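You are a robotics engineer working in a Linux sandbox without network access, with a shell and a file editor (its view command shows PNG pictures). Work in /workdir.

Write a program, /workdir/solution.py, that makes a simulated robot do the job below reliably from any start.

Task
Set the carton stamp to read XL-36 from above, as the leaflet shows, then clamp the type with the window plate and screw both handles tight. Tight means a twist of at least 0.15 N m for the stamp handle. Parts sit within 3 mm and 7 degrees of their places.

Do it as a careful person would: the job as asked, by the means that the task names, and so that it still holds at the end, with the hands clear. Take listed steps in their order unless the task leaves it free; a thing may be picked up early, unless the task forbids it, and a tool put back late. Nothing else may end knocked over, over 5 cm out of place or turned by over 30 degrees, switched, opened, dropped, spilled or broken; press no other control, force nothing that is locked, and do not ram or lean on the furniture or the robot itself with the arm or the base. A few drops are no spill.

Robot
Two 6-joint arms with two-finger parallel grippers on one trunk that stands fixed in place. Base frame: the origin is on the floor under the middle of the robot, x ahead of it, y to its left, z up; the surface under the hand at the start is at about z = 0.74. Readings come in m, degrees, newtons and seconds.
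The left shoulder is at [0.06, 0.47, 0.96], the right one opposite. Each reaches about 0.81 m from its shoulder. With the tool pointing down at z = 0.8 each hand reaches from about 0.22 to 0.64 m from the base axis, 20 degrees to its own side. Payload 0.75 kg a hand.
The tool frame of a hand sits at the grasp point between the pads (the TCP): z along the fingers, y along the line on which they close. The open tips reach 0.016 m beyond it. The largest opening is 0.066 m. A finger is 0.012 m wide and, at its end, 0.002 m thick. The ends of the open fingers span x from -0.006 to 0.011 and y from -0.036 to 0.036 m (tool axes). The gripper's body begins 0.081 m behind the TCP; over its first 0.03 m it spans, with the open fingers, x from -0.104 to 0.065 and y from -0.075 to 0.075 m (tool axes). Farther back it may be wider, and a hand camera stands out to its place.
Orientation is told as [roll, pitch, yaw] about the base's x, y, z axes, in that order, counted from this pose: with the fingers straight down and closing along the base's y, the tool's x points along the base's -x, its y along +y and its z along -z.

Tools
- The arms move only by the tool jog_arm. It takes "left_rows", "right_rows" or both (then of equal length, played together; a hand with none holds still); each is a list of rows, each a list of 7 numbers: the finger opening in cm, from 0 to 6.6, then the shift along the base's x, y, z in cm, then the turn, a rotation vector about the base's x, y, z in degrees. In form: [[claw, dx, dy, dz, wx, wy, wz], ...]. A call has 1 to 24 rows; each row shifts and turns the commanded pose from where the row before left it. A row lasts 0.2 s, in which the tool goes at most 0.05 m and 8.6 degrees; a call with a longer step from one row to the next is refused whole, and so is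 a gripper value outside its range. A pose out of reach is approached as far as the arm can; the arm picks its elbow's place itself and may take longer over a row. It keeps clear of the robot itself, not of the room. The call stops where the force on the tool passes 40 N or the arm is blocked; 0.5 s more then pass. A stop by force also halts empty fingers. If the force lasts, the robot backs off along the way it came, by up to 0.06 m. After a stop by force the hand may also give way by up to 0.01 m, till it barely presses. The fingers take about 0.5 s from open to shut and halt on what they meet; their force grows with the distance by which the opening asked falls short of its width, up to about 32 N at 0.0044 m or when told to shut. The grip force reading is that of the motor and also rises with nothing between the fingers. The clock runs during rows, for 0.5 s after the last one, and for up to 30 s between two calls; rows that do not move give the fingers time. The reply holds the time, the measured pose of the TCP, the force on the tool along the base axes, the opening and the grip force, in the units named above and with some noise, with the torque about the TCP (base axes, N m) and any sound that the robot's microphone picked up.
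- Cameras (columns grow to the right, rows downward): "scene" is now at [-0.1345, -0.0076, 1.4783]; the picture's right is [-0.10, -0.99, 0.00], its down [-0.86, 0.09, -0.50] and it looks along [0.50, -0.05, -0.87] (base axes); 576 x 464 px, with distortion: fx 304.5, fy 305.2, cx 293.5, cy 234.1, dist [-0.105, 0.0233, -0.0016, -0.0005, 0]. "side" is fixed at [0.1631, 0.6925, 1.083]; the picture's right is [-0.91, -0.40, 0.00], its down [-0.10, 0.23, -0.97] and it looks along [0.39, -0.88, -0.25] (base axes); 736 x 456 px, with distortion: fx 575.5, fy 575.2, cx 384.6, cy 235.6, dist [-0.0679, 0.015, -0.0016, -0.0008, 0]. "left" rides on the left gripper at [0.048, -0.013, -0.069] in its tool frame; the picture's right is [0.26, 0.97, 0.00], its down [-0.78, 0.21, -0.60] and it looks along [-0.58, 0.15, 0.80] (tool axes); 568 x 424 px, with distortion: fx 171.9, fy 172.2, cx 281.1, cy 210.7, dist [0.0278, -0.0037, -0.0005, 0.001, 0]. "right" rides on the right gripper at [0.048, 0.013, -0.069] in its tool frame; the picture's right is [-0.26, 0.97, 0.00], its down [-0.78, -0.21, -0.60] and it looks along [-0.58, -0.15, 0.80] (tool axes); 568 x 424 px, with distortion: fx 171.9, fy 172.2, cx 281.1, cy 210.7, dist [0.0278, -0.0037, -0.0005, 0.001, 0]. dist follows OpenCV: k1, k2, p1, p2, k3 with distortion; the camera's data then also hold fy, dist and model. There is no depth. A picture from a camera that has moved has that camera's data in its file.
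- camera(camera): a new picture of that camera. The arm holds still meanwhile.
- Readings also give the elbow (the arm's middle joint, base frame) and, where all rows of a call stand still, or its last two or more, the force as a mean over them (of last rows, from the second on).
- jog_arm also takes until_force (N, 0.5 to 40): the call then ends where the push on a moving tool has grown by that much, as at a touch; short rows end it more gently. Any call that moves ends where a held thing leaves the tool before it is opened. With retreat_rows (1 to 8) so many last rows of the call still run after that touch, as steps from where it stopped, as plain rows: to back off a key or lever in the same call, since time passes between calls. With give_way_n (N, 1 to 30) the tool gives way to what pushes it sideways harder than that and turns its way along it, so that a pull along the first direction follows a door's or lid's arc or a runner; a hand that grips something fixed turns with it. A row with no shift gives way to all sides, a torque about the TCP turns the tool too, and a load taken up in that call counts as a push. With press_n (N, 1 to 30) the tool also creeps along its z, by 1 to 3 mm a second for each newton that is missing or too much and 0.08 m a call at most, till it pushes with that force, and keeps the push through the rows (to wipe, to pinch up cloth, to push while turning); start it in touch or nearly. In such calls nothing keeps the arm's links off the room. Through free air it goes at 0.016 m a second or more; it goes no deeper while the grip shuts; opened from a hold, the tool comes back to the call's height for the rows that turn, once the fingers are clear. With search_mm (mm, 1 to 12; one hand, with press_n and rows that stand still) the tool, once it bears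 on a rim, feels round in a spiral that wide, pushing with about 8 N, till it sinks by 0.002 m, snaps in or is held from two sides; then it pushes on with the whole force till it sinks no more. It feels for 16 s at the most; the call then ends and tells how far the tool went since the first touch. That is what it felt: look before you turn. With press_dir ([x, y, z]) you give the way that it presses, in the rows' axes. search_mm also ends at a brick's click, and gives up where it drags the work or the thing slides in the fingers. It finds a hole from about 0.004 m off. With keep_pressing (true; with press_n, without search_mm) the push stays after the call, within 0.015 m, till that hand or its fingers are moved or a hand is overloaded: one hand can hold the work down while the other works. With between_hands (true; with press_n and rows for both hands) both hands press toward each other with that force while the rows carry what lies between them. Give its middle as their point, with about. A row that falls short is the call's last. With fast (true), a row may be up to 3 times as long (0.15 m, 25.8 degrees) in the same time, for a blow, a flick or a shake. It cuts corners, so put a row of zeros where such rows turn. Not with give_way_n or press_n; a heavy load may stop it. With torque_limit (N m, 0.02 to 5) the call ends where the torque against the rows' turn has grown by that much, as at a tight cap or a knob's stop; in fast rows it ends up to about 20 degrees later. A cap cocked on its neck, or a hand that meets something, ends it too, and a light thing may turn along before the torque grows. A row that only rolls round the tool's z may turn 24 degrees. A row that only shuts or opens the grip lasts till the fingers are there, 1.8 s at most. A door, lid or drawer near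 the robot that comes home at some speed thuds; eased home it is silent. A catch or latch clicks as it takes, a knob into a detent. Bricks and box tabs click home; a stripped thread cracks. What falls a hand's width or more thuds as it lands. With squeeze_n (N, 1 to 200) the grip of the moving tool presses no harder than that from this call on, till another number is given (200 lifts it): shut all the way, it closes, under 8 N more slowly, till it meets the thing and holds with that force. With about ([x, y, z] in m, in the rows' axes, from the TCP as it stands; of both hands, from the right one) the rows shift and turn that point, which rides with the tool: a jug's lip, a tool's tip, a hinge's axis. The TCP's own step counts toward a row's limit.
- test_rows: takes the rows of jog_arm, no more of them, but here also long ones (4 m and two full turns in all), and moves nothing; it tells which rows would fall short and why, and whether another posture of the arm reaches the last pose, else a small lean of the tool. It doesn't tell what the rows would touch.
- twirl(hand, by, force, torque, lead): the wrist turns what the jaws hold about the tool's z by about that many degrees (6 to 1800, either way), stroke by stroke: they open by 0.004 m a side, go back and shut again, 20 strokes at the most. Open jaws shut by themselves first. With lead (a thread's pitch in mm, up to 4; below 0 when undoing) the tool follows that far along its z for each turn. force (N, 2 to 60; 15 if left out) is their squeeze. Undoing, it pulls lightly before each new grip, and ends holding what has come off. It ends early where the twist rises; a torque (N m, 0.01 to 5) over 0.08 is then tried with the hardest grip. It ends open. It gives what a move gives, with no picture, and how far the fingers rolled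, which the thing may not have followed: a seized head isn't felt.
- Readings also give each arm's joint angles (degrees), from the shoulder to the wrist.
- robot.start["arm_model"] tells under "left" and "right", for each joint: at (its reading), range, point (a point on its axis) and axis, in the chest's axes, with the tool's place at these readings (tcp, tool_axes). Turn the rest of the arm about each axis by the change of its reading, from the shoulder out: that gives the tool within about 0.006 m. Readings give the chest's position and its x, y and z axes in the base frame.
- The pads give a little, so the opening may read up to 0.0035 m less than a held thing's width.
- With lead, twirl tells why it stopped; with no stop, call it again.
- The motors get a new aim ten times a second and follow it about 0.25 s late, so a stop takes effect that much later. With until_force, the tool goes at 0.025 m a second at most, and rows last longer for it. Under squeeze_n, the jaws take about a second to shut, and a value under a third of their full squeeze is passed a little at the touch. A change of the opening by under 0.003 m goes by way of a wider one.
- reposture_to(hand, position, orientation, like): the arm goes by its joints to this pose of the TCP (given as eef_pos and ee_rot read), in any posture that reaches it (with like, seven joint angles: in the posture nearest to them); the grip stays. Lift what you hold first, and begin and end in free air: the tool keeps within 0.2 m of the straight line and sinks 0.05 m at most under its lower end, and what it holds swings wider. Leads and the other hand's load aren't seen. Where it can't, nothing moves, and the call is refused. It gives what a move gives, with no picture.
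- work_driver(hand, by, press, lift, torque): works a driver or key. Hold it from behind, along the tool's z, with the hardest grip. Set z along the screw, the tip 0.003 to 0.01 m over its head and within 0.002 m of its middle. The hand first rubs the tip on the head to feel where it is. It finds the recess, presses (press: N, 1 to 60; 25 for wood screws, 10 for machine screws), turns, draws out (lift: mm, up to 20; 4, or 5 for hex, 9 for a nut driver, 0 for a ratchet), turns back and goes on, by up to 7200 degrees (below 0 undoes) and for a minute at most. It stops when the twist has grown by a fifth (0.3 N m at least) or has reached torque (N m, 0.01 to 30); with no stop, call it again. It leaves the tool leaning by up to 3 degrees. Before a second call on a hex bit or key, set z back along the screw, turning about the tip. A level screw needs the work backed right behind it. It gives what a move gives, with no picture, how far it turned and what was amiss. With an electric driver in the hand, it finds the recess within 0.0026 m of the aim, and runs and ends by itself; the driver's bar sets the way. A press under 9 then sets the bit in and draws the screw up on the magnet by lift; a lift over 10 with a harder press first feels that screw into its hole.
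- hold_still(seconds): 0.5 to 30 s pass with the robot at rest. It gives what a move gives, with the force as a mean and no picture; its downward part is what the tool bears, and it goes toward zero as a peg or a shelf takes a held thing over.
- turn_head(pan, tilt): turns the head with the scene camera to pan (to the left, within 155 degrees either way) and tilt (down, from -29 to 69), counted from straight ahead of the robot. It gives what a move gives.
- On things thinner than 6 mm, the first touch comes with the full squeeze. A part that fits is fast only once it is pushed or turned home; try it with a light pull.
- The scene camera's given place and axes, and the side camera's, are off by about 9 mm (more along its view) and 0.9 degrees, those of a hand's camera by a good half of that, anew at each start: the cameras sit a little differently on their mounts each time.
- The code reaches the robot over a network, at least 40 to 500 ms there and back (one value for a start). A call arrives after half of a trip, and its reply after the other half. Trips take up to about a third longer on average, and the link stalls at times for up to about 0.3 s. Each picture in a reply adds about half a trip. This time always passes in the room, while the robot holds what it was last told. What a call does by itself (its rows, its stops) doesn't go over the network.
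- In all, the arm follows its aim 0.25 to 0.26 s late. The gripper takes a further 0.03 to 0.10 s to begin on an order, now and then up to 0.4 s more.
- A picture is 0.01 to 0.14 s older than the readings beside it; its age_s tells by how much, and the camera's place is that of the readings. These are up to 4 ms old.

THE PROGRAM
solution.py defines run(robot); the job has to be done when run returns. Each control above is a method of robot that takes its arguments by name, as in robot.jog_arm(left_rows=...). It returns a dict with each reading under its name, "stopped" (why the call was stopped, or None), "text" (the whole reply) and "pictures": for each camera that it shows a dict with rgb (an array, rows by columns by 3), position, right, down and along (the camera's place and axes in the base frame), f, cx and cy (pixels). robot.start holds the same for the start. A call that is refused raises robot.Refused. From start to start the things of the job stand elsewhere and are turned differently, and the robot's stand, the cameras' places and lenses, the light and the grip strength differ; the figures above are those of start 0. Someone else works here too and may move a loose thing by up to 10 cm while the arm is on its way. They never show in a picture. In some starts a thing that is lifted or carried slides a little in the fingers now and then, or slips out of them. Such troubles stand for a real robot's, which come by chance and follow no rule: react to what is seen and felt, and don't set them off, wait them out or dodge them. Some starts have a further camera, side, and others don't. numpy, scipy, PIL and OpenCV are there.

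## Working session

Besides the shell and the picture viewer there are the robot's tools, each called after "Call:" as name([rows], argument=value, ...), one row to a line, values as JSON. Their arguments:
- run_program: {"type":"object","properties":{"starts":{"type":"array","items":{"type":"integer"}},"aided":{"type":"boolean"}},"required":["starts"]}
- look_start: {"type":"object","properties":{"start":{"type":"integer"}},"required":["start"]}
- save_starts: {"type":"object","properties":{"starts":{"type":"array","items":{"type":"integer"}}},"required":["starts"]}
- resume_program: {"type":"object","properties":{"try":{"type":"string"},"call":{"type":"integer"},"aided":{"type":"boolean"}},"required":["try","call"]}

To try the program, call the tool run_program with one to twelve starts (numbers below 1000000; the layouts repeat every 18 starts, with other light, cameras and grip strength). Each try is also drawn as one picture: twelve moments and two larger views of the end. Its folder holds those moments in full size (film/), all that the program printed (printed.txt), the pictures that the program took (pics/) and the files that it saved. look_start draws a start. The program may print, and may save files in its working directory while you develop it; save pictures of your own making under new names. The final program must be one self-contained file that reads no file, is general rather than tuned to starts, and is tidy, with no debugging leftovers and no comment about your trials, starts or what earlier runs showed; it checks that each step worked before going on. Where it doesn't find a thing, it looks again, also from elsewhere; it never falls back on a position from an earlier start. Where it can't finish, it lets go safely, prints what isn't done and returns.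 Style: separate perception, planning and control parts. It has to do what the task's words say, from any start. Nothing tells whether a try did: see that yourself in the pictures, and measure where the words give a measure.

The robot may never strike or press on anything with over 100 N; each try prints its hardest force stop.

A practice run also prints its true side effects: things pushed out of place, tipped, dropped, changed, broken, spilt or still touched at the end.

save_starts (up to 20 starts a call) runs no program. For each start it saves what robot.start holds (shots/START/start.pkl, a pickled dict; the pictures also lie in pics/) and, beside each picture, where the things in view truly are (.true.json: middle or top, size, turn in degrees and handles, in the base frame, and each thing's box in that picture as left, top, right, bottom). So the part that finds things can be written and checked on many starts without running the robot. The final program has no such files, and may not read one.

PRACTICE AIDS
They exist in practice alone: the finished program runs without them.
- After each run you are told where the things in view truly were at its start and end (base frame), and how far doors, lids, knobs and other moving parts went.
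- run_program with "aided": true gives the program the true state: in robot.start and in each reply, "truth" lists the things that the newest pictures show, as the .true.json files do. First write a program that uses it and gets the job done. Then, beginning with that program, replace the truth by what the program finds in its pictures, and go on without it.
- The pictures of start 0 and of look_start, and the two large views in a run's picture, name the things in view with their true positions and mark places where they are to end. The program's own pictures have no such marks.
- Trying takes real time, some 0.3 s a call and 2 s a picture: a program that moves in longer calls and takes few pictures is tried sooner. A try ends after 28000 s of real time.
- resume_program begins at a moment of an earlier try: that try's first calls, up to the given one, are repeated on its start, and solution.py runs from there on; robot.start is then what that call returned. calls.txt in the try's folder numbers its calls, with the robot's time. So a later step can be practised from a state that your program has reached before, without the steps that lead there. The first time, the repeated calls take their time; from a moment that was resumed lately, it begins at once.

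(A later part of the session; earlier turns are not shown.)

```bash
cd /workdir; cat src/a_base.py src/b_models.py
```

```text
"""Sets the carton stamp to XL-36, lays the window plate on it and screws both handles tight.

Lengths are in metres and angles in radians. Poses are 4x4 matrices, in the board frame unless
said otherwise: its origin lies on the board under the middle of the stamp frame, x points away
from the robot, y to the left and z up.
"""
import itertools
from functools import partial

import cv2
import numpy as np
from scipy.spatial import ConvexHull
from scipy.spatial.transform import Rotation

MM = 1e-3
DEG = np.pi / 180
X, Y, Z = np.eye(3)
NO_POINTS = np.zeros((0, 3))


class Trouble(Exception):
    """An action went wrong; it may be tried again."""


class Lost(Exception):
    """Something cannot be found, although all places have been searched."""


# ======================================================================================
# Geometry
# ======================================================================================

def unit(vectors):
    return vectors / (np.linalg.norm(vectors, axis=-1, keepdims=True) + 1e-12)


def wrap(angle):
    return (angle + np.pi) % (2 * np.pi) - np.pi


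def shift(vector):
    """Pure translation, for one vector or many."""
    vector = np.asarray(vector, float)
    pose = np.tile(np.eye(4), vector.shape[:-1] + (1, 1))
    pose[..., :3, 3] = vector
    return pose


def spin(axis, angle):
    """Pure rotation about a unit axis, for one angle or many."""
    angle = np.asarray(angle, float)[..., None, None]
    cross = np.zeros((4, 4))
    cross[:3, :3] = [[0, -axis[2], axis[1]], [axis[2], 0, -axis[0]], [-axis[1], axis[0], 0]]
    return np.eye(4) + np.sin(angle) * cross + (1 - np.cos(angle)) * (cross @ cross)


def invert(pose):
    result = np.zeros_like(pose)
    result[..., :3, :3] = np.swapaxes(pose[..., :3, :3], -1, -2)
    result[..., :3, 3] = -(result[..., :3, :3] @ pose[..., :3, 3:])[..., 0]
    result[..., 3, 3] = 1
    return result


def turn_of(pose):
    """The rotation of a pose alone."""
    return shift(-pose[:3, 3]) @ pose


def levelled(pose):
    """The pose with its yaw and its place in the plane z = 0 alone."""
    return shift(pose[:3, 3] * (1, 1, 0)) @ spin(Z, np.arctan2(pose[1, 0], pose[0, 0]))


def carry(pose, points):
    """The points, taken along by one pose or by each of many."""
    if pose.ndim == 2:
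        return points @ pose[:3, :3].T + pose[:3, 3]
    return points @ np.swapaxes(pose[..., :3, :3], -1, -2) + pose[..., None, :3, 3]


def nudge(pose, step, pivot=None):
    """The pose, shifted by step[:3] and turned by step[3:] about a pivot or its own origin."""
    pivot = pose[:3, 3] if pivot is None else pivot
    motion = np.eye(4)
    motion[:3, :3] = cv2.Rodrigues(np.array(step[3:], float))[0]
    motion[:3, 3] = pivot + step[:3] - motion[:3, :3] @ pivot
    return motion @ pose


def gap(goal, pose, pivot=None):
    """The step for which nudge() takes the pose to the goal."""
    pivot = pose[:3, 3] if pivot is None else pivot
    motion = goal @ invert(pose)
    return np.r_[carry(motion, pivot) - pivot, Rotation.from_matrix(motion[:3, :3]).as_rotvec()]


def spreads(position, angle):
    """Six spreads from one or three in millimetres and one or three in degrees."""
    return np.r_[np.ones(3) * position * MM, np.ones(3) * angle * DEG]


def box(xs, ys, zs):
    """Corners of a box whose bounds are given in millimetres."""
    return np.array(list(itertools.product(xs, ys, zs)), float) * MM


def post(rings, sides=8):
    """Corners of an upright post with these (radius, height) rings, given in millimetres."""
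    return np.array([(radius * np.cos(angle), radius * np.sin(angle), height) for radius, height in rings
                     for angle in np.arange(sides) * 2 * np.pi / sides]) * MM


def upright(axis):
    """The shortest rotation that points an axis straight up."""
    axis = unit(np.array(axis, float))
    return spin(unit(np.cross(axis, Z) + 1e-6 * X), np.arccos(axis[2]))


def solids_of(pieces):
    """The bounding planes of convex pieces, twelve to a piece."""
    faces = [np.unique(ConvexHull(piece).equations.round(7), axis=0) for piece in pieces]
    return np.array([np.resize(planes, (12, 4)) for planes in faces])


def skin_of(pieces, spacing):
    """Points spread over the faces of convex pieces, one to a cell of the given size."""
    points = list(pieces)
    for piece in pieces:
        for triangle in piece[ConvexHull(piece).simplices]:
            count = int(np.linalg.norm(triangle - np.roll(triangle, 1, 0), axis=1).max() / spacing) + 1
            shares = [(a, b, count - a - b) for a in range(count + 1) for b in range(count + 1 - a)]
            points.append(np.array(shares) / count @ triangle)
    points = np.vstack(points)
    kept = np.unique(np.round(points / spacing), axis=0, return_index=True)[1]
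    return np.unique(np.vstack(list(pieces) + [points[kept]]), axis=0)


def distances(solids, points):
    """A lower bound of each point's distance from each solid; negative inside."""
    heights = points @ solids[..., :3].reshape(-1, 3).T + solids[..., 3].ravel()
    return heights.reshape(points.shape[:-1] + solids.shape[:2]).max(-1)


def screened(solids, eye, points, reach=1.0):
    """Whether a solid lies on the line of sight from the eye to each point."""
    if not len(solids) or not len(points):
        return np.zeros(len(points), bool)
    at_eye = (solids[..., :3] @ eye + solids[..., 3] + 0.3 * MM).astype(np.float32)
    slopes = (points - eye) @ solids[..., :3].reshape(-1, 3).T + 1e-12
    slopes = slopes.astype(np.float32).reshape((len(points),) + solids.shape[:2])
    crossings = -at_eye / slopes
    enter = np.where(slopes < 0, crossings, 0).max(-1)
    leave = np.where(slopes > 0, crossings, reach).min(-1)
    return (enter < np.minimum(leave, reach)).any(-1)


def placed(solids, pose):
    return solids @ invert(pose)
# ======================================================================================
# Models: the arms, the board and the parts
# ======================================================================================

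TABLE_HEIGHT = 0.74
BOARD_THICKNESS = 11 * MM
BOARD_X, BOARD_Y = (-140, 180), (-245, 245)
FRAME_TOP, SLOT_LENGTH = 18 * MM, 94.5 * MM
TYPE_TOP = 32 * MM
PLATE_THICKNESS = 5 * MM
STUD_TOP, STUD_Y = 49 * MM, 70 * MM
THREAD_START, THREAD_PITCH = 43 * MM, 1 * MM
HANDLE_HEIGHT, BULB_HEIGHT, BULB_RADIUS = 49 * MM, 33 * MM, 16 * MM
WIDEST_OPENING = 66 * MM
EMPTY_SOCKETS = [(-65, 205, 20.3), (15, 205, 18), (95, 205, 19), (-65, -140, 12.7), (-65, -205, 22)]
SPARE_TYPES = [(-65, 140, 16.8), (15, 140, 23.4), (95, 140, 25)]


class Chain:
    """One arm's nominal kinematics, from its shoulder to the tool."""

    UPPER = np.array([0.05955, 0, 0.3])
    FOREARM, WRIST = 0.3, 0.19974
    LEAST_BEND = 11.5 * DEG
    MASSES = [(1, 0.79, (0.043, 0, 0.216)), (2, 0.32, (0, 0, 0.105)), (3, 0.41, (0, 0, 0.252)),
              (4, 0.115, (0, 0, 0.047)), (5, 0.42, (-0.034, 0, 0.095)), (5, 0.17, (0, 0, 0.15))]

    def __init__(self, sign):
        self.sign = sign
        self.axes = [sign * Z, Y, Y, sign * Z, Y, sign * Z]
        self.links = shift([0 * Z, 0 * Z, self.UPPER, 0 * Z, self.FOREARM * Z, 0 * Z])

    def frames(self, joints):
        """The frame of each joint and, last, that of the tool."""
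        frames, frame = [], np.eye(4)
        for link, axis, angle in zip(self.links, self.axes, np.moveaxis(joints, -1, 0)):
            frame = frame @ link @ spin(axis, angle)
            frames.append(frame)
        return frames + [frame @ shift(self.WRIST * Z)]

    def tool(self, joints):
        return self.frames(joints)[-1]

    def joints(self, tool):
        """Joint angles with the elbow up and never quite straight; the wrist may fall short."""
        wrist = tool[..., :3, 3] - self.WRIST * tool[..., :3, 2]
        upper, crook = np.linalg.norm(self.UPPER), np.arctan2(self.UPPER[0], self.UPPER[2])
        cosine = ((wrist ** 2).sum(-1) - upper ** 2 - self.FOREARM ** 2) / (2 * upper * self.FOREARM)
        bend = np.arccos(np.clip(cosine, -1, np.cos(self.LEAST_BEND)))
        waist = np.arctan2(wrist[..., 1], wrist[..., 0])
        lean = (np.arctan2(np.hypot(wrist[..., 0], wrist[..., 1]), wrist[..., 2])
                - np.arctan2(self.FOREARM * np.sin(bend), upper + self.FOREARM * np.cos(bend)))
        rest = spin(Y, -lean - bend) @ spin(Z, -waist) @ tool
        return np.stack([self.sign * waist, lean - crook, bend + crook,
                         self.sign * np.arctan2(rest[..., 1, 2], rest[..., 0, 2]),
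                         np.arccos(np.clip(rest[..., 2, 2], -1, 1)),
                         self.sign * np.arctan2(rest[..., 2, 1], -rest[..., 2, 0])], -1)

    def jacobian(self, joints, point, base=np.eye(4)):
        """How each joint shifts a point of the tool and turns the tool."""
        frames = base @ np.array(self.frames(joints))
        axes = np.array([frame[:3, :3] @ axis for frame, axis in zip(frames, self.axes)])
        return np.c_[np.cross(axes, carry(frames[-1], point) - frames[:6, :3, 3]), axes].T

    def loads(self, joints):
        """The torque of the arm's own weight on each joint."""
        frames = self.frames(joints)
        torques = np.zeros(np.shape(joints))
        for link, mass, centre in self.MASSES:
            place = frames[link][..., :3, :3] @ np.array(centre) + frames[link][..., :3, 3]
            for joint in range(link + 1):
                axis = frames[joint][..., :3, :3] @ self.axes[joint]
                lever = place - frames[joint][..., :3, 3]
                torques[..., joint] -= 9.81 * mass * (axis[..., 0] * lever[..., 1]
                                                      - axis[..., 1] * lever[..., 0])
        return torques


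class Outline:
    """Points on the edges of a thing, with the step to the next one and the brighter side."""

    def __init__(self, points, steps, brighter=None):
        self.points, self.steps = points, steps
        self.brighter = np.zeros_like(points) if brighter is None else brighter

    @classmethod
    def along(cls, segments, spacing, brighter=None):
        points, steps, owners = [], [], []
        for index, (start, end) in enumerate(np.array(segments, float)):
            count = max(1, round(np.linalg.norm(end - start) / spacing))
            points.extend(start + np.outer(np.arange(count) + 0.5, end - start) / count)
            steps.extend([(end - start) / count] * count)
            owners.extend([index] * count)
        return cls(np.array(points), np.array(steps),
                   None if brighter is None else np.array(brighter)[owners])

    def __getitem__(self, chosen):
        return Outline(self.points[chosen], self.steps[chosen], self.brighter[chosen])

    def carried(self, pose):
        return Outline(carry(pose, self.points), self.steps @ pose[:3, :3].T, self.brighter @ pose[:3, :3].T)

    def __add__(self, other):
        return Outline(np.vstack([self.points, other.points]), np.vstack([self.steps, other.steps]),
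                       np.vstack([self.brighter, other.brighter]))


def ring(xs, ys, z):
    """The four sides of a level rectangle, given in millimetres."""
    corners = box(xs, ys, [z])[[0, 1, 3, 2]]
    return list(zip(corners, np.roll(corners, 1, axis=0)))


def uprights(xs, ys, zs):
    return list(box(xs, ys, zs).reshape(4, 2, 3))


def walls(outer_x, outer_y, inner_x, inner_y, zs):
    """The four boxes that make a rectangular rim."""
    return [box((outer_x[0], inner_x[0]), outer_y, zs), box((inner_x[1], outer_x[1]), outer_y, zs),
            box(outer_x, (outer_y[0], inner_y[0]), zs), box(outer_x, (inner_y[1], outer_y[1]), zs)]


def both(half, middle=0):
    return middle - half, middle + half


class Hand:
    """The shape of a hand in its tool frame."""

    SECTIONS = [((-1.5, 9.5), (0, 2.6), 15.5), ((-16, 17.5), (0, 19.5), -25),
                ((-25, 28), (0, 31), -48), ((-20, 22), (0, 31), -78)]
    TIP = np.array([4, 0, 15.5]) * MM

    def __init__(self, sign):
        sections = [box(xs, ys, [z]) for xs, ys, z in self.SECTIONS]
        self.finger = [np.vstack(pair) for pair in zip(sections, sections[1:])]
        body = [box(both(18), both(75), (-92, -81)), box(both(32), both(75), (-103, -92)),
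                box((30, 68), both(14, 13 * sign), (-100, -68)),
                box((-115, -30), both(24), (-137, -95)), box((-35, 30), both(35), (-230, -100))]
        finger = np.vstack([skin_of(self.finger[:1], 5 * MM), skin_of(self.finger[1:], 10 * MM)])
        body = skin_of(body, 16 * MM)
        self._skin = np.vstack([finger, finger * (1, -1, 1), body])
        self._sides = np.outer(np.repeat([0.5, -0.5, 0], [len(finger), len(finger), len(body)]), Y)
        self.margins = np.interp(self._skin[:, 2], [-0.08, -0.02, 0.01], [7 * MM, 2 * MM, 0])
        self.extremes = ConvexHull(self._skin[:, ::2]).vertices

    def skin(self, opening):
        return self._skin + opening * self._sides

    def in_sight(self, opening):
        """The pieces that the hand's own camera sees: the fingers and their rail."""
        pieces = [piece + opening / 2 * Y for piece in self.finger]
        return pieces + [piece * (1, -1, 1) for piece in pieces] + [box((-40, -5), both(80), (-100, -75))]


class Fingertips:
    """The edges of the empty fingers that a hand's camera sees against the background."""

    solids = ()

    def __init__(self, opening):
        far, near, outer, far_root, outer_root = np.array(
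            [(-1.1, 0, 15.5), (9.3, 0, 15.5), (8.4, 2.6, 15.5), (-13.3, 3.3, -18),
             (15.6, 16.6, -18)]) * MM + opening / 2 * Y
        segments = np.array([(far, near), (near, outer), (far, far_root), (outer, outer_root)])
        brighter = np.array([Z, Z, -X - Y, X + Y])
        mirror = (1, -1, 1)
        self.edges = Outline.along(np.vstack([segments, segments * mirror]), 1.2 * MM,
                                   np.vstack([brighter, brighter * mirror]))

    def outline(self, eye):
        return self.edges


def rim_edges(sides, outside, spacing):
    """The outline of a rectangle round the origin, brighter outside it (1) or inside (-1)."""
    return Outline.along(sides, spacing, [outside * unit((start + end) * (1, 1, 0)) for start, end in sides])


class Frame:
    """The blue frame of the stamp, with its slot and its two studs. It stands loose on the board."""

    OUTER, SLOT = (both(27), both(90)), (both(10.5), both(47.2))

    def __init__(self):
        self.pieces = (walls(*self.OUTER, *self.SLOT, (0, 18))
                       + [post([(3.2, 18), (3.2, 49)]) + y * Y for y in both(STUD_Y)])
        self.solids = self.bulk = solids_of(self.pieces)
        self.mouth = box(*self.SLOT, [18])
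        self.edges, self.faces = prism_edges(self.OUTER[0], [(90, 2), (90, 18), (-90, 18), (-90, 2)], 3 * MM)
        self.slot_edges = rim_edges(ring(*self.SLOT, 18), 1, 3 * MM)

    def outline(self, eye):
        return silhouette(self.edges, self.faces, eye) + self.slot_edges

    @classmethod
    def covers(cls, points, with_slot=True):
        """Whether each point, given in the frame's own axes, is over it."""
        outer, slot = ((abs(points[..., :2]) < np.array(sides)[:, 1] * MM).all(-1) for sides in (cls.OUTER, cls.SLOT))
        return outer if with_slot else outer & ~slot


class Board:
    """The board with everything that is fixed to it."""

    def __init__(self):
        rests = [((85, 155), both(5, y)) for y in (-17, -123)]
        rims = [(both(15, x), both(width / 2 + 5, y), both(11, x), both(width / 2 + 1, y))
                for x, y, width in EMPTY_SOCKETS + SPARE_TYPES]
        spares = [box(both(half, x), both(width / 2, y), zs)
                  for x, y, width in SPARE_TYPES for half, zs in ((10, (0, 18)), (16, (18, 32)))]
        sides = [np.vstack([side, np.array(side) - BOARD_THICKNESS * Z]) for side in ring(BOARD_X, BOARD_Y, 0)]
        leaflet = np.vstack([box((192, 420), both(255), [-11]), box((322, 420), both(255), [270])])
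        self.rests = [box(*rest, (0, 10)) for rest in rests]
        self.lookalikes = spares + [leaflet]
        self.wooden = sides + [box(*rim[:2], (0, 8.3)) for rim in rims] + self.rests
        self.solids = self.bulk = solids_of([box(BOARD_X, BOARD_Y, (-30, 0))] + self.rests + spares
                                            + [piece for rim in rims for piece in walls(*rim, (0, 8.3))])
        self.surroundings = solids_of([leaflet, box(both(900), both(900), (-90, -11))])
        wooden = ([side for rest in rests for side in ring(*rest, 10)]
                  + [side for rim in rims for side in ring(*rim[2:], 8.3) + ring(*rim[:2], 8.3)])
        self.edges = Outline.along(wooden, 5 * MM) + rim_edges(ring(BOARD_X, BOARD_Y, 0), -1, 5 * MM)

    def outline(self, eye):
        return self.edges

    @staticmethod
    def covers(points, margin=0.0):
        x, y = points[..., 0], points[..., 1]
        return ((x > BOARD_X[0] * MM - margin) & (x < BOARD_X[1] * MM + margin)
                & (abs(y) < BOARD_Y[1] * MM + margin))

    @staticmethod
    def near(points):
        """Whether each point is over the part of the table on which loose things may lie."""
        return (points[..., 0] > -0.33) & (points[..., 0] < 0.26) & (abs(points[..., 1]) < 0.55)

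    @classmethod
    def ground(cls, points):
        """The height of the board or of the table under each point."""
        return np.where(cls.covers(points), 0.0, -BOARD_THICKNESS)


class Assembly:
    """Some (shape, pose) members, taken as one thing; its riders only hide parts of it."""

    def __init__(self, members, riders=()):
        self.members = members
        self.solids = np.concatenate([placed(shape.solids, pose) for shape, pose in [*members, *riders]])

    def outline(self, eye):
        first, *others = [shape.outline(carry(invert(pose), eye)).carried(pose) for shape, pose in self.members]
        return sum(others, first)


class Landmarks(Assembly):
    """The board together with the frame in a given pose on it."""

    def __init__(self, frame):
        super().__init__([(BOARD, np.eye(4)), (FRAME, frame)])
        self.frame = frame

    def support(self, points):
        """The height of the ground, the frame or the plate's rests under each point."""
        heights = np.where(FRAME.covers(carry(invert(self.frame), points)), FRAME_TOP, BOARD.ground(points))
        for rest in BOARD.rests:
            over = ((points[..., :2] > rest[0, :2]) & (points[..., :2] < rest[-1, :2])).all(-1)
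            heights = np.where(over, rest[-1, 2], heights)
        return heights

    def colour_chart(self):
        """Points on and round the board, and how warm the colour at each of them is."""
        around = np.mgrid[-0.2:0.19:0.014, -0.31:0.31:0.014, 0:1].reshape(3, -1).T
        around = around[(abs(carry(invert(self.frame), around)[:, :2]) > (0.045, 0.11)).any(1)]
        close = np.mgrid[-0.045:0.046:0.006, -0.108:0.11:0.006, 0.017:1].reshape(3, -1).T
        return (np.vstack([around, carry(self.frame, close)]),
                np.r_[BOARD.covers(around), np.where(FRAME.covers(close, with_slot=False), -2.0, 1.0)])


class Shape:
    """A kind of loose part, in its own frame: z is up and 0 at its foot when it is in its place.

    Its grips are (closing axis, point between the pads, width, how far the fingertips pass it).
    """

    strokes = ()

    def __init__(self, name, colour, pieces, ups, grips, turns):
        self.name, self.colour, self.pieces, self.grips, self.turns = name, colour, pieces, grips, turns
        self.corners = np.vstack(pieces)
        self.centre = (self.corners.min(0) + self.corners.max(0)) / 2
        self.solids = self.bulk = solids_of([piece[::len(piece) // 16 or 1] for piece in pieces])
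        self.skin = skin_of(pieces, 6 * MM)
        self.rests = [self.resting(upright(up), np.zeros(3)) for up in ups]
        self.yaws = [np.arange(0, 360 / len(turns) if up is Z else 360, 12) * DEG for up in ups]

    def resting(self, turn, spot):
        """The pose with this turn that has its middle over the spot and its lowest point level with it."""
        middle, lowest = carry(turn, self.centre), carry(turn, self.corners)[:, 2].min()
        return shift(spot - (middle[0], middle[1], lowest)) @ turn


class Type(Shape):
    """A T-shaped type with a white sign on its head; it reads along x."""

    STROKE = 3.6 * MM

    def __init__(self, name, width, strokes, turns=(0,)):
        xs = both(width / 2)
        head, stem, rubber = box(xs, both(16), (18, 32)), box(xs, both(10), (2, 18)), box(xs, both(8.7), (0, 2))
        aslant = [(0, side * np.sin(68 * DEG), np.cos(68 * DEG)) for side in (1, -1)]
        super().__init__(name, "dark", [head, stem, rubber], [Z, X, -X, *aslant, -Z],
                         [(Y, 23.5 * MM * Z, 32 * MM, 1 * MM), (X, 21 * MM * Z, width * MM, 4 * MM),
                          (Z, 16 * MM * Z, 32 * MM, 2 * MM)], turns)
        self.width, self.seen_pieces = width * MM, [head, stem]
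        self.strokes = [np.c_[np.reshape(stroke, (-1, 2)) * MM, np.full(len(stroke) // 2, TYPE_TOP)]
                        for stroke in strokes]
        half = [(10, 2), (10, 18), (16, 18), (16, 32)]
        self.edges, self.faces = prism_edges(xs, half + [(-y, z) for y, z in half[::-1]], 1.2 * MM)
        self.sign = self._sign_outline()

    def _sign_outline(self):
        middle = Outline.along([pair for stroke in self.strokes for pair in zip(stroke, stroke[1:])], 0.4 * MM)
        ends = np.array([stroke[end] for stroke in self.strokes for end in (0, -1)])
        across = unit(np.cross(middle.steps[1::3], Z))
        fan = spin(Z, np.arange(10) * 36 * DEG)[:, :3, 0]
        outward = np.vstack([across, -across, np.tile(fan, (len(ends), 1))])
        points = np.vstack([middle.points[1::3]] * 2 + [np.repeat(ends, 10, 0)]) + outward * self.STROKE / 2
        room = np.linalg.norm(points[:, None] - middle.points, axis=-1).min(1)
        return Outline(points, 1.2 * MM * np.cross(outward, Z), -outward)[room > 0.47 * self.STROKE]

    def outline(self, eye):
        edges = silhouette(self.edges, self.faces, eye)
        return edges + self.sign if unit(eye - TYPE_TOP * Z)[2] > 0.2 else edges


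class Handle(Shape):
    """A pear-shaped wooden knob with a threaded hole in its foot."""

    PROFILE = [(10.5, 0), (10.8, 10), (16, 26.5), (16, 39.5), (13, 45.5), (6, 49)]

    def __init__(self):
        pieces = [post(rings, 16) for rings in zip(self.PROFILE, self.PROFILE[1:])]
        super().__init__("handle", "orange", pieces, [Z, (np.sin(78 * DEG), 0, np.cos(78 * DEG)), X],
                         [(Y, BULB_HEIGHT * Z, 2 * BULB_RADIUS, 8 * MM)], np.arange(24) * 15 * DEG)
        self.seen_pieces = pieces
        self.solids = solids_of([post([(0.93 * radius, height) for radius, height in self.PROFILE[first:first + 2]])
                                 for first in range(4)])
        corners = np.array([(0, 0)] + self.PROFILE + [(0, 49)]) * MM
        normals = unit(np.diff(corners, axis=0)[:, ::-1] * (1, -1))
        rows = [(start + share * (end - start), normal)
                for start, end, normal in zip(corners[1:-2], corners[2:], normals[1:])
                for share in np.arange(0.75 * MM, np.linalg.norm(end - start), 1.5 * MM) / np.linalg.norm(end - start)]
        self.flanks = np.array(rows)
        self.creases = np.array(list(zip(corners[1:-1], normals, normals[1:])))

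    def outline(self, eye):
        def turned(profile, angles):
            return np.stack([profile[..., 0] * np.cos(angles), profile[..., 0] * np.sin(angles),
                             profile[..., 1] + 0 * angles], -1)

        angles = np.arange(48)[:, None] * 7.5 * DEG
        points, below, above = (turned(self.creases[:, part], angles).reshape(-1, 3) for part in range(3))
        creases = silhouette(Outline(points, np.cross(Z, points) * 7.5 * DEG), np.stack([below, above], 1), eye)
        places, normals = self.flanks[:, 0], self.flanks[:, 1]
        cosine = (((places - (0, eye[2])) * normals).sum(1) / (normals[:, 0] * np.hypot(*eye[:2]) + 1e-9))
        places, normals, half = places[abs(cosine) < 1], normals[abs(cosine) < 1], np.arccos(cosine[abs(cosine) < 1])
        angles = np.arctan2(eye[1], eye[0]) + np.array([half, -half])
        flanks = [turned(part, angles).reshape(-1, 3) for part in (places, normals[:, ::-1] * (-1.5 * MM, 1.5 * MM))]
        return creases + Outline(*flanks)


class Plate(Shape):
    """The window plate, with a hole for a stud at either end."""

    def __init__(self):
        outer, window = (both(21), both(85)), (both(11.8), both(47.15))
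        grips = [(Y, np.array([0, end * 66.1, height]) * MM, 37.8 * MM, 2.5 * MM)
                 for end in (1, -1) for height in (2.5, 5)]
        grips += [(X, np.array([0, y, 5]) * MM, 42 * MM, 2.5 * MM) for y in (-40, 0, 40)]
        super().__init__("plate", "grey", walls(*outer, *window, (0, 5)), [Z], grips, (0, np.pi))
        self.seen_pieces = self.pieces
        holes = [post([(3.7, 5)], 12) + y * Y for y in both(STUD_Y)]
        self.edges = Outline.along([side for rim in (outer, window) for z in (0, 5) for side in ring(*rim, z)]
                                   + [side for hole in holes for side in zip(hole, np.roll(hole, 1, 0))], 2 * MM)

    def outline(self, eye):
        return self.edges


def prism_edges(xs, profile, spacing):
    """The edges of a prism along x, and the normals of the two faces at each of their points.

    Its profile is a counterclockwise list of (y, z); all measures are in millimetres.
    """
    ends = [np.array([(x, y, z) for y, z in profile]) * MM for x in xs]
    normals = unit(np.cross(np.roll(ends[0], -1, 0) - ends[0], X))
    sides = list(zip(*ends)) + [side for end in ends for side in zip(end, np.roll(end, -1, 0))]
    faces = list(zip(normals, np.roll(normals, 1, 0))) + [(normal, cap) for cap in (-X, X) for normal in normals]
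    counts = [len(Outline.along([side], spacing).points) for side in sides]
    return Outline.along(sides, spacing), np.repeat(faces, counts, 0)


def silhouette(edges, faces, eye):
    """Those edges at which one face is turned to the eye and the other away."""
    return edges[np.einsum("pfi,pi->pf", faces, eye - edges.points).prod(1) < 0]


ROOM = solids_of([box((-400, 175), both(900), (600, 830))]
                 + [box((0, 1200), both(100, y), (600, 1600)) for y in both(740)])
BOARD, FRAME, PLATE, HANDLE = Board(), Frame(), Plate(), Handle()
TYPES = [
    Type("X", 22, [(-7, 8, 7, -8), (-7, -8, 7, 8)], (0, np.pi)),
    Type("L", 18, [(-4.1, 8.1, -4.1, -7.9, 5, -7.9)]),
    Type("-", 12.7, [(-1.8, 0, 1.8, 0)], (0, np.pi)),
    Type("3", 18.9, [(-4.7, 5.4, -2.9, 7.3, 0, 8.1, 2.9, 7.3, 4.6, 4.8, 4, 2, 1.9, 0.5, -0.3, 0.2),
                     (-0.3, 0.2, 2.5, -0.2, 4.7, -2, 5.1, -4.5, 3.5, -7.1, 0, -8.1, -3.3, -7.2, -5.2, -5.2)]),
    Type("6", 20.3, [(3.9, 7.9, 1, 8, -2.4, 6.8, -5, 3.5, -6.2, -1, -6.1, -4, -4, -7, 0, -8, 4, -7, 6.2, -3.5,
                      5.2, 0, 2, 1.9, -1.5, 2, -4.7, 0.3, -6.1, -2.5)]),
]
SPARES = [
    Type("2", 16.8, [(-4.2, 4.2, -2.8, 7, 0, 8, 2.8, 7, 4.1, 3.8, 2.8, 0.2, -4.2, -8, 4.3, -8)]),
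    Type("4", 23.4, [(3.8, -8.1, 3.8, 8.1, -7.5, -3.2, 7.5, -3.2)]),
    Type("M", 25, [(-8.7, -8, -8.7, 8, 0, -2.2, 8.7, 8, 8.7, -8)]),
]
```

```bash
cd /workdir; cat src/c_vision.py
```

```text
# ======================================================================================
# Perception: pictures, outline fitting and the calibration of the arms
# ======================================================================================

def sample(image, pixels):
    """The image at fractional pixels."""
    flat = pixels.reshape(-1, 2).astype(np.float32)
    grid = np.resize(flat, (len(flat) // 512 + 1, 512, 2))
    values = cv2.remap(image, grid, None, cv2.INTER_LINEAR, borderMode=cv2.BORDER_REPLICATE)
    return values.reshape((-1,) + image.shape[2:])[:len(flat)].reshape(
        pixels.shape[:-1] + image.shape[2:])


def correlation(a, b):
    a, b = a - a.mean(), b - b.mean()
    return float((a * b).sum() / (np.sqrt((a * a).sum() * (b * b).sum()) + 1e-9))


class View:
    """A picture together with the lens and the pose of its camera."""

    def __init__(self, picture):
        self.image = np.asarray(picture["rgb"], np.float32)
        self.size = np.array(self.image.shape[1::-1])
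        self.focal = np.array([picture["f"], picture.get("fy", picture["f"])])
        self.centre = np.array([picture["cx"], picture["cy"]])
        self.distortion = np.array(picture.get("dist", np.zeros(5)), float)
        left, _, right = np.linalg.svd(np.array([picture[key] for key in ("right", "down", "along")]))
        self.stated = shift(picture["position"])
        self.stated[:3, :3] = (left @ right).T
        self.pose = self.stated
        self.free = np.ones(self.image.shape[:2], np.uint8)
        self.grey = self.image.mean(-1) + 5
        red, blue = self.image[..., 0], self.image[..., 2]
        self.warmth = cv2.GaussianBlur((red - blue) / (self.image.sum(-1) + 30), (0, 0), 1)

    @property
    def eye(self):
        return self.pose[:3, 3]

    def local(self, points):
        return (points - self.eye) @ self.pose[:3, :3]

    def lens(self, local):
        """Pixels of points given in the camera's frame."""
        depth = np.maximum(local[..., 2], 1e-3)
        x, y = local[..., 0] / depth, local[..., 1] / depth
        k1, k2, p1, p2, k3 = self.distortion
        square = np.minimum(x * x + y * y, 5.0)
        stretch = 1 + square * (k1 + square * (k2 + square * k3))
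        return np.stack([x * stretch + 2 * p1 * x * y + p2 * (square + 2 * x * x),
                         y * stretch + 2 * p2 * x * y + p1 * (square + 2 * y * y)],
                        -1) * self.focal + self.centre

    def project(self, points):
        return self.lens(self.local(points))

    def shows(self, points, past_fingers=True):
        """Whether each point lies in the picture and, if asked, clear of the fingers."""
        local = self.local(points)
        pixels = self.lens(local)
        inside = (local[..., 2] > 0.01) & ((pixels > 3) & (pixels < self.size - 4)).all(-1)
        index = np.clip(pixels + 0.5, 0, self.size - 1).astype(int)
        return inside & (self.free[index[..., 1], index[..., 0]] > 0) if past_fingers else inside

    def on_level(self, pixels, height):
        """Where the lines of sight through the pixels meet a level plane."""
        matrix = np.array([[self.focal[0], 0, self.centre[0]], [0, self.focal[1], self.centre[1]],
                           [0, 0, 1]])
        flat = cv2.undistortPoints(np.array(pixels, float, order="C").reshape(-1, 1, 2), matrix, self.distortion)
        rays = np.c_[flat[:, 0], np.ones(len(flat))] @ self.pose[:3, :3].T
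        return self.eye + rays * ((height - self.eye[2]) / np.minimum(rays[:, 2:], -1e-3))

    def paint(self, mask, piece, rim):
        """Clears the mask where a convex piece, given in the camera's frame, is seen."""
        if (piece[:, 2] > 0).any():
            corners = cv2.convexHull(np.clip(self.lens(piece), -4000, 4000).round().astype(np.int32))
            cv2.fillConvexPoly(mask, corners, 0)
            cv2.polylines(mask, [corners], True, 0, 2 * rim + 1)

    def cover(self, pieces):
        """Marks the pixels of the fingers, given in the camera's frame, as not free."""
        for piece in pieces:
            self.paint(self.free, piece, 2)

    def find_edges(self, points, steps, brighter, reach):
        """Looks across an expected outline for edges; gives their pixels, normals and weights."""
        pixels = self.project(points)
        along = self.project(points + steps / 2) - self.project(points - steps / 2)
        spacing = np.linalg.norm(along, axis=1)
        along = unit(along)
        normals = along[:, ::-1] * (-1, 1)
        polarity = np.sign(((self.project(points + brighter * 1e-4) - pixels) * normals).sum(1))
        offsets = np.arange(-reach - 1, reach + 1.01, 0.5)
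        profiles = sample(self.image, pixels[:, None, None] + normals[:, None, None] * offsets[:, None, None]
                          + along[:, None, None] * np.array([[-0.8], [0], [0.8]])).mean(2)
        change = profiles[:, 2:] - profiles[:, :-2]
        contrast = np.where(polarity[:, None] == 0, np.linalg.norm(change, axis=-1),
                            change.sum(-1) * polarity[:, None] / np.sqrt(3))
        before, middle, after = contrast[:, :-2], contrast[:, 1:-1], contrast[:, 2:]
        offsets = offsets[2:-2]
        merit = (np.clip(middle, 0, 60) * ((middle > before) & (middle >= after))
                 * np.exp(-0.5 * (offsets / (0.8 * reach)) ** 2))
        best = np.arange(len(points)), merit.argmax(1)
        bend = np.minimum(before[best] - 2 * middle[best] + after[best], -1e-6)
        found = offsets[best[1]] + np.clip(0.25 * (before[best] - after[best]) / bend, -0.5, 0.5)
        strength = np.clip((middle[best] - 4) / 20, 0, 1) * (merit[best] > 0)
        return pixels + normals * found[:, None], normals, strength, np.minimum(spacing / 3, 1)


class Fit:
    """A shape's pose, refined until its outline lies on the edges of some pictures.

    It is held to the likeliest pose, or else to its first one, by the spreads at the pivot.
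    """

    PIXEL_NOISE = 0.6

    def __init__(self, shape, pose, views, spread, reaches, screens=(), pivot=None, likeliest=None):
        self.pose, self.start = pose, pose if likeliest is None else likeliest
        self.pivot = pose[:3, 3].copy() if pivot is None else pivot
        self.stiffness = np.diag(spread ** -2.0) if np.ndim(spread) == 1 else np.linalg.inv(spread)
        self.information = np.zeros((6, 6))
        self.matched = self.expected = self.share = 0.0
        for reach in reaches:
            matches = [self._match(shape, view, reach, screens) for view in views]
            matches = [match for match in matches if match]
            if not matches:
                return
            for _ in range(3):
                self._improve(matches, reach)

    @property
    def merit(self):
        """By how much the outline that is found exceeds the outline that is missing."""
        return 2 * self.matched - self.expected

    def _match(self, shape, view, reach, screens):
        eye = carry(invert(self.pose), view.eye)
        outline = shape.outline(eye)
        outline = outline[view.shows(carry(self.pose, outline.points))]
        outline = outline[~screened(shape.solids, eye, outline.points)]
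        outline = outline[~screened(screens, view.eye, carry(self.pose, outline.points))]
        if len(outline.points) < 6:
            return None
        rotation = self.pose[:3, :3].T
        return (view, outline.points) + view.find_edges(
            carry(self.pose, outline.points), outline.steps @ rotation, outline.brighter @ rotation, reach)

    def _improve(self, matches, reach):
        information, pull = np.zeros((6, 6)), np.zeros(6)
        self.matched = self.expected = 0.0
        for view, points, edges, normals, strength, density in matches:
            points = carry(self.pose, points)
            local = view.local(points)
            misses = ((view.lens(local) - edges) * normals).sum(1)
            slope = normals * view.focal / local[:, 2:]
            slope = np.c_[slope, -(slope * local[:, :2]).sum(1) / local[:, 2]] @ view.pose[:3, :3].T
            slope = np.c_[slope, np.cross(points - self.pivot, slope)]
            weights = strength * density / (1 + (misses / (0.3 * reach)) ** 2) ** 2 / self.PIXEL_NOISE ** 2
            information += slope.T @ (slope * weights[:, None])
            pull += slope.T @ (weights * misses)
            self.matched += density[(abs(misses) < 0.8) & (strength > 0.2)].sum()
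            self.expected += density.sum()
        pull += self.stiffness @ gap(self.pose, self.start, self.pivot)
        self.pose = nudge(self.pose, -np.linalg.solve(information + self.stiffness, pull), self.pivot)
        self.information, self.share = information, self.matched / self.expected


def align_by_colour(view, landmarks, doubt, count):
    """Poses, within the doubt round that of a view, that put the board's colours into place."""
    points, warmth = landmarks.colour_chart()
    start, root, draws = view.pose, np.linalg.cholesky(doubt), np.random.default_rng(0)

    def disagreement(step):
        view.pose = nudge(start, root @ step)
        seen = view.shows(points)
        if seen.sum() < 50:
            return 1
        return 0.002 * step @ step - correlation(sample(view.warmth, view.project(points[seen])), warmth[seen])

    best = np.zeros((count, 6))
    for width in (1.3, 0.5, 0.2):
        steps = np.vstack([best, np.repeat(best, 300 // count, 0) + width * draws.normal(size=(300, 6))])
        best = np.array(sorted(steps, key=disagreement)[:count])
    view.pose = start
    return [nudge(start, root @ step) for step in best]


def spot_frame(view, xs, ys, height):
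    """The level pose, within these bounds and at this height, that fits the frame's blue best."""
    cell = 3 * MM
    grid = np.moveaxis(np.mgrid[slice(*xs, cell), slice(*ys, cell), height + FRAME_TOP:1][..., 0], 0, -1)
    shown = view.shows(grid)
    plan = sample(view.warmth, view.project(grid))
    plan = np.where(shown, plan, plan[shown].mean() if shown.any() else 0).astype(np.float32)
    patch = np.moveaxis(np.mgrid[-36:37, -36:37, 0:1][..., 0], 0, -1) * cell
    finds = []
    for yaw in np.arange(-75, 76, 3) * DEG:
        blue = FRAME.covers(carry(spin(Z, -yaw), patch), with_slot=False)
        scores = cv2.matchTemplate(plan, -blue.astype(np.float32), cv2.TM_CCOEFF)
        row, column = np.unravel_index(scores.argmax(), scores.shape)
        finds.append((scores.max() / blue.sum(), yaw, tuple(grid[row + 36, column + 36])))
    _, yaw, middle = max(finds)
    return shift(middle - FRAME_TOP * Z) @ spin(Z, yaw)


def find_board(view):
    """The board's pose in the base frame, from a view that shows all of it; or None."""
    height = TABLE_HEIGHT + BOARD_THICKNESS
    guess = spot_frame(view, (0.15, 0.8), both(0.55), height)
    fit = Fit(Landmarks(np.eye(4)), guess, [view], spreads(15, (1, 1, 3)), (4, 3, 2, 1.5))
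    if fit.share < 0.3 or fit.matched < 50:
        return None
    middle = view.on_level(view.project(fit.pose[:3, 3]), height)[0]
    return shift(middle) @ turn_of(levelled(fit.pose))


class Calibration:
    """Where a hand and its camera truly are, given what the arm's joints read.

    Its errors are the zeros of the six joints, the pose of the shoulder and that of the camera
    on the hand. They are fitted to all camera poses that pictures of the board have given.
    """

    DOUBT = np.r_[np.array([1, 1, 1, 4, 4, 4]) * DEG, spreads((20, 20, 8), (0.6, 0.6, 1.5)), spreads(7, 0.5)]
    SCATTER = spreads(0.2, 0.04)

    def __init__(self, chain, shoulder, mount):
        self.chain, self.nominal_shoulder, self.nominal_mount = chain, shoulder, mount
        self.sightings, self.seen_mount = [], None
        self.covariance = np.diag(self.DOUBT ** 2)
        self._adopt(np.zeros(18))

    def _adopt(self, errors):
        self.errors, self.zeros = errors, errors[:6]
        self.shoulder = nudge(self.nominal_shoulder, errors[6:12])
        self.mount = nudge(self.nominal_mount, errors[12:])

    def tool(self, joints):
        return self.shoulder @ self.chain.tool(joints + self.zeros)

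    def joints(self, tool):
        return self.chain.joints(invert(self.shoulder) @ tool) - self.zeros

    def jacobian(self, joints, point):
        return self.chain.jacobian(joints + self.zeros, point, self.shoulder)

    def _camera(self, joints):
        """The camera's pose and how it changes with each error."""
        tool = self.tool(joints)
        camera = tool @ self.mount
        slope = np.zeros((6, 18))
        slope[:, :6] = self.jacobian(joints, self.mount[:3, 3])
        slope[:, 6:12] = np.eye(6)
        slope[:3, 9:12] = np.cross(np.eye(3), camera[:3, 3] - self.shoulder[:3, 3]).T
        slope[:3, 12:15] = slope[3:, 15:] = tool[:3, :3]
        return camera, slope

    def _refit(self):
        for _ in range(2):
            information = np.diag(self.DOUBT ** -2.0)
            pull = -information @ self.errors
            for joints, seen, weight in self.sightings:
                camera, slope = self._camera(joints)
                miss = gap(seen, camera)
                weight = weight / (1 + miss @ weight @ miss / 60) if len(self.sightings) > 3 else weight
                information += slope.T @ weight @ slope
                pull += slope.T @ weight @ miss
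            if self.seen_mount:
                seen, weight = self.seen_mount
                information[12:, 12:] += weight
                pull[12:] += weight @ gap(seen, self.mount)
            self.covariance = np.linalg.inv(information)
            self._adopt(self.errors + self.covariance @ pull)

    def learn_mount(self, views, opening):
        """Finds the camera's pose on the hand from the edges of the empty fingers."""
        fingers, contrast = Fingertips(opening), 0
        edges, shifts = fingers.edges[::3], np.mgrid[-17:18, -17:18, -17:18].reshape(3, -1).T * MM
        for view in views:
            view.pose = self.nominal_mount
            outside, inside = (sample(view.grey, view.project(edges.points + side * edges.brighter + shifts[:, None]))
                               for side in both(-0.8 * MM))
            contrast += np.clip(np.log(outside / inside), -0.2, 0.7).sum(1)
        fit = Fit(fingers, shift(shifts[contrast.argmax()]), views, spreads(7, 0.5), (3, 2, 1.5), (),
                  views[0].eye, np.eye(4))
        if fit.share > 0.7:
            self.seen_mount = invert(fit.pose) @ self.nominal_mount, blurred(fit.information, spreads(0.3, 0.3))
            self._refit()
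        return self.seen_mount is not None

    def forget(self, joints):
        """Drops what was learnt from the picture taken in this posture."""
        self.sightings = [sighting for sighting in self.sightings if sighting[0] is not joints]
        self._refit()

    def _expect(self, view, joints):
        """Gives a view the pose that the joints tell; returns the doubt about it."""
        view.pose, slope = self._camera(joints)
        return 2 * slope @ self.covariance @ slope.T + np.diag(spreads(1, 0.2) ** 2)

    def glance(self, view, joints, screens):
        """Gives a hand camera's view a pose that does not rest on where the frame is."""
        fit = Fit(BOARD, np.eye(4), [view], self._expect(view, joints) / 4, (3, 2, 1.5), screens, view.eye)
        if fit.share > 0.5:
            view.pose = invert(fit.pose) @ view.pose

    def locate(self, view, joints, landmarks, screens):
        """Gives a hand camera's view its true pose and learns from it; tells if that worked."""
        doubt = self._expect(view, joints)
        camera = view.pose
        fit = Fit(landmarks, np.eye(4), [view], doubt, (3, 3, 2, 1.5), screens, view.eye)
        if len(self.sightings) < 3 or (fit.share < 0.65 and fit.expected > 200):
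            doubt = doubt + np.diag(spreads(4, 1) ** 2)
            fit = max([fit] + [Fit(landmarks, camera @ invert(guess), [view], 2 * doubt, (6, 4, 3, 3, 2, 1.5),
                                   screens, view.eye, np.eye(4))
                               for guess in [camera] + align_by_colour(view, landmarks, doubt, 10)],
                      key=lambda fit: fit.matched)
        if fit.share < 0.55 or fit.matched < (25 if len(self.sightings) > 2 else 120):
            return False
        view.pose = invert(fit.pose) @ camera
        self.sightings.append((joints, view.pose, blurred(fit.information, self.SCATTER)))
        self._refit()
        return True


def blurred(information, scatter):
    """The information that is left when an independent scatter is added."""
    return information @ np.linalg.inv(np.eye(6) + np.diag(scatter ** 2) @ information)
```

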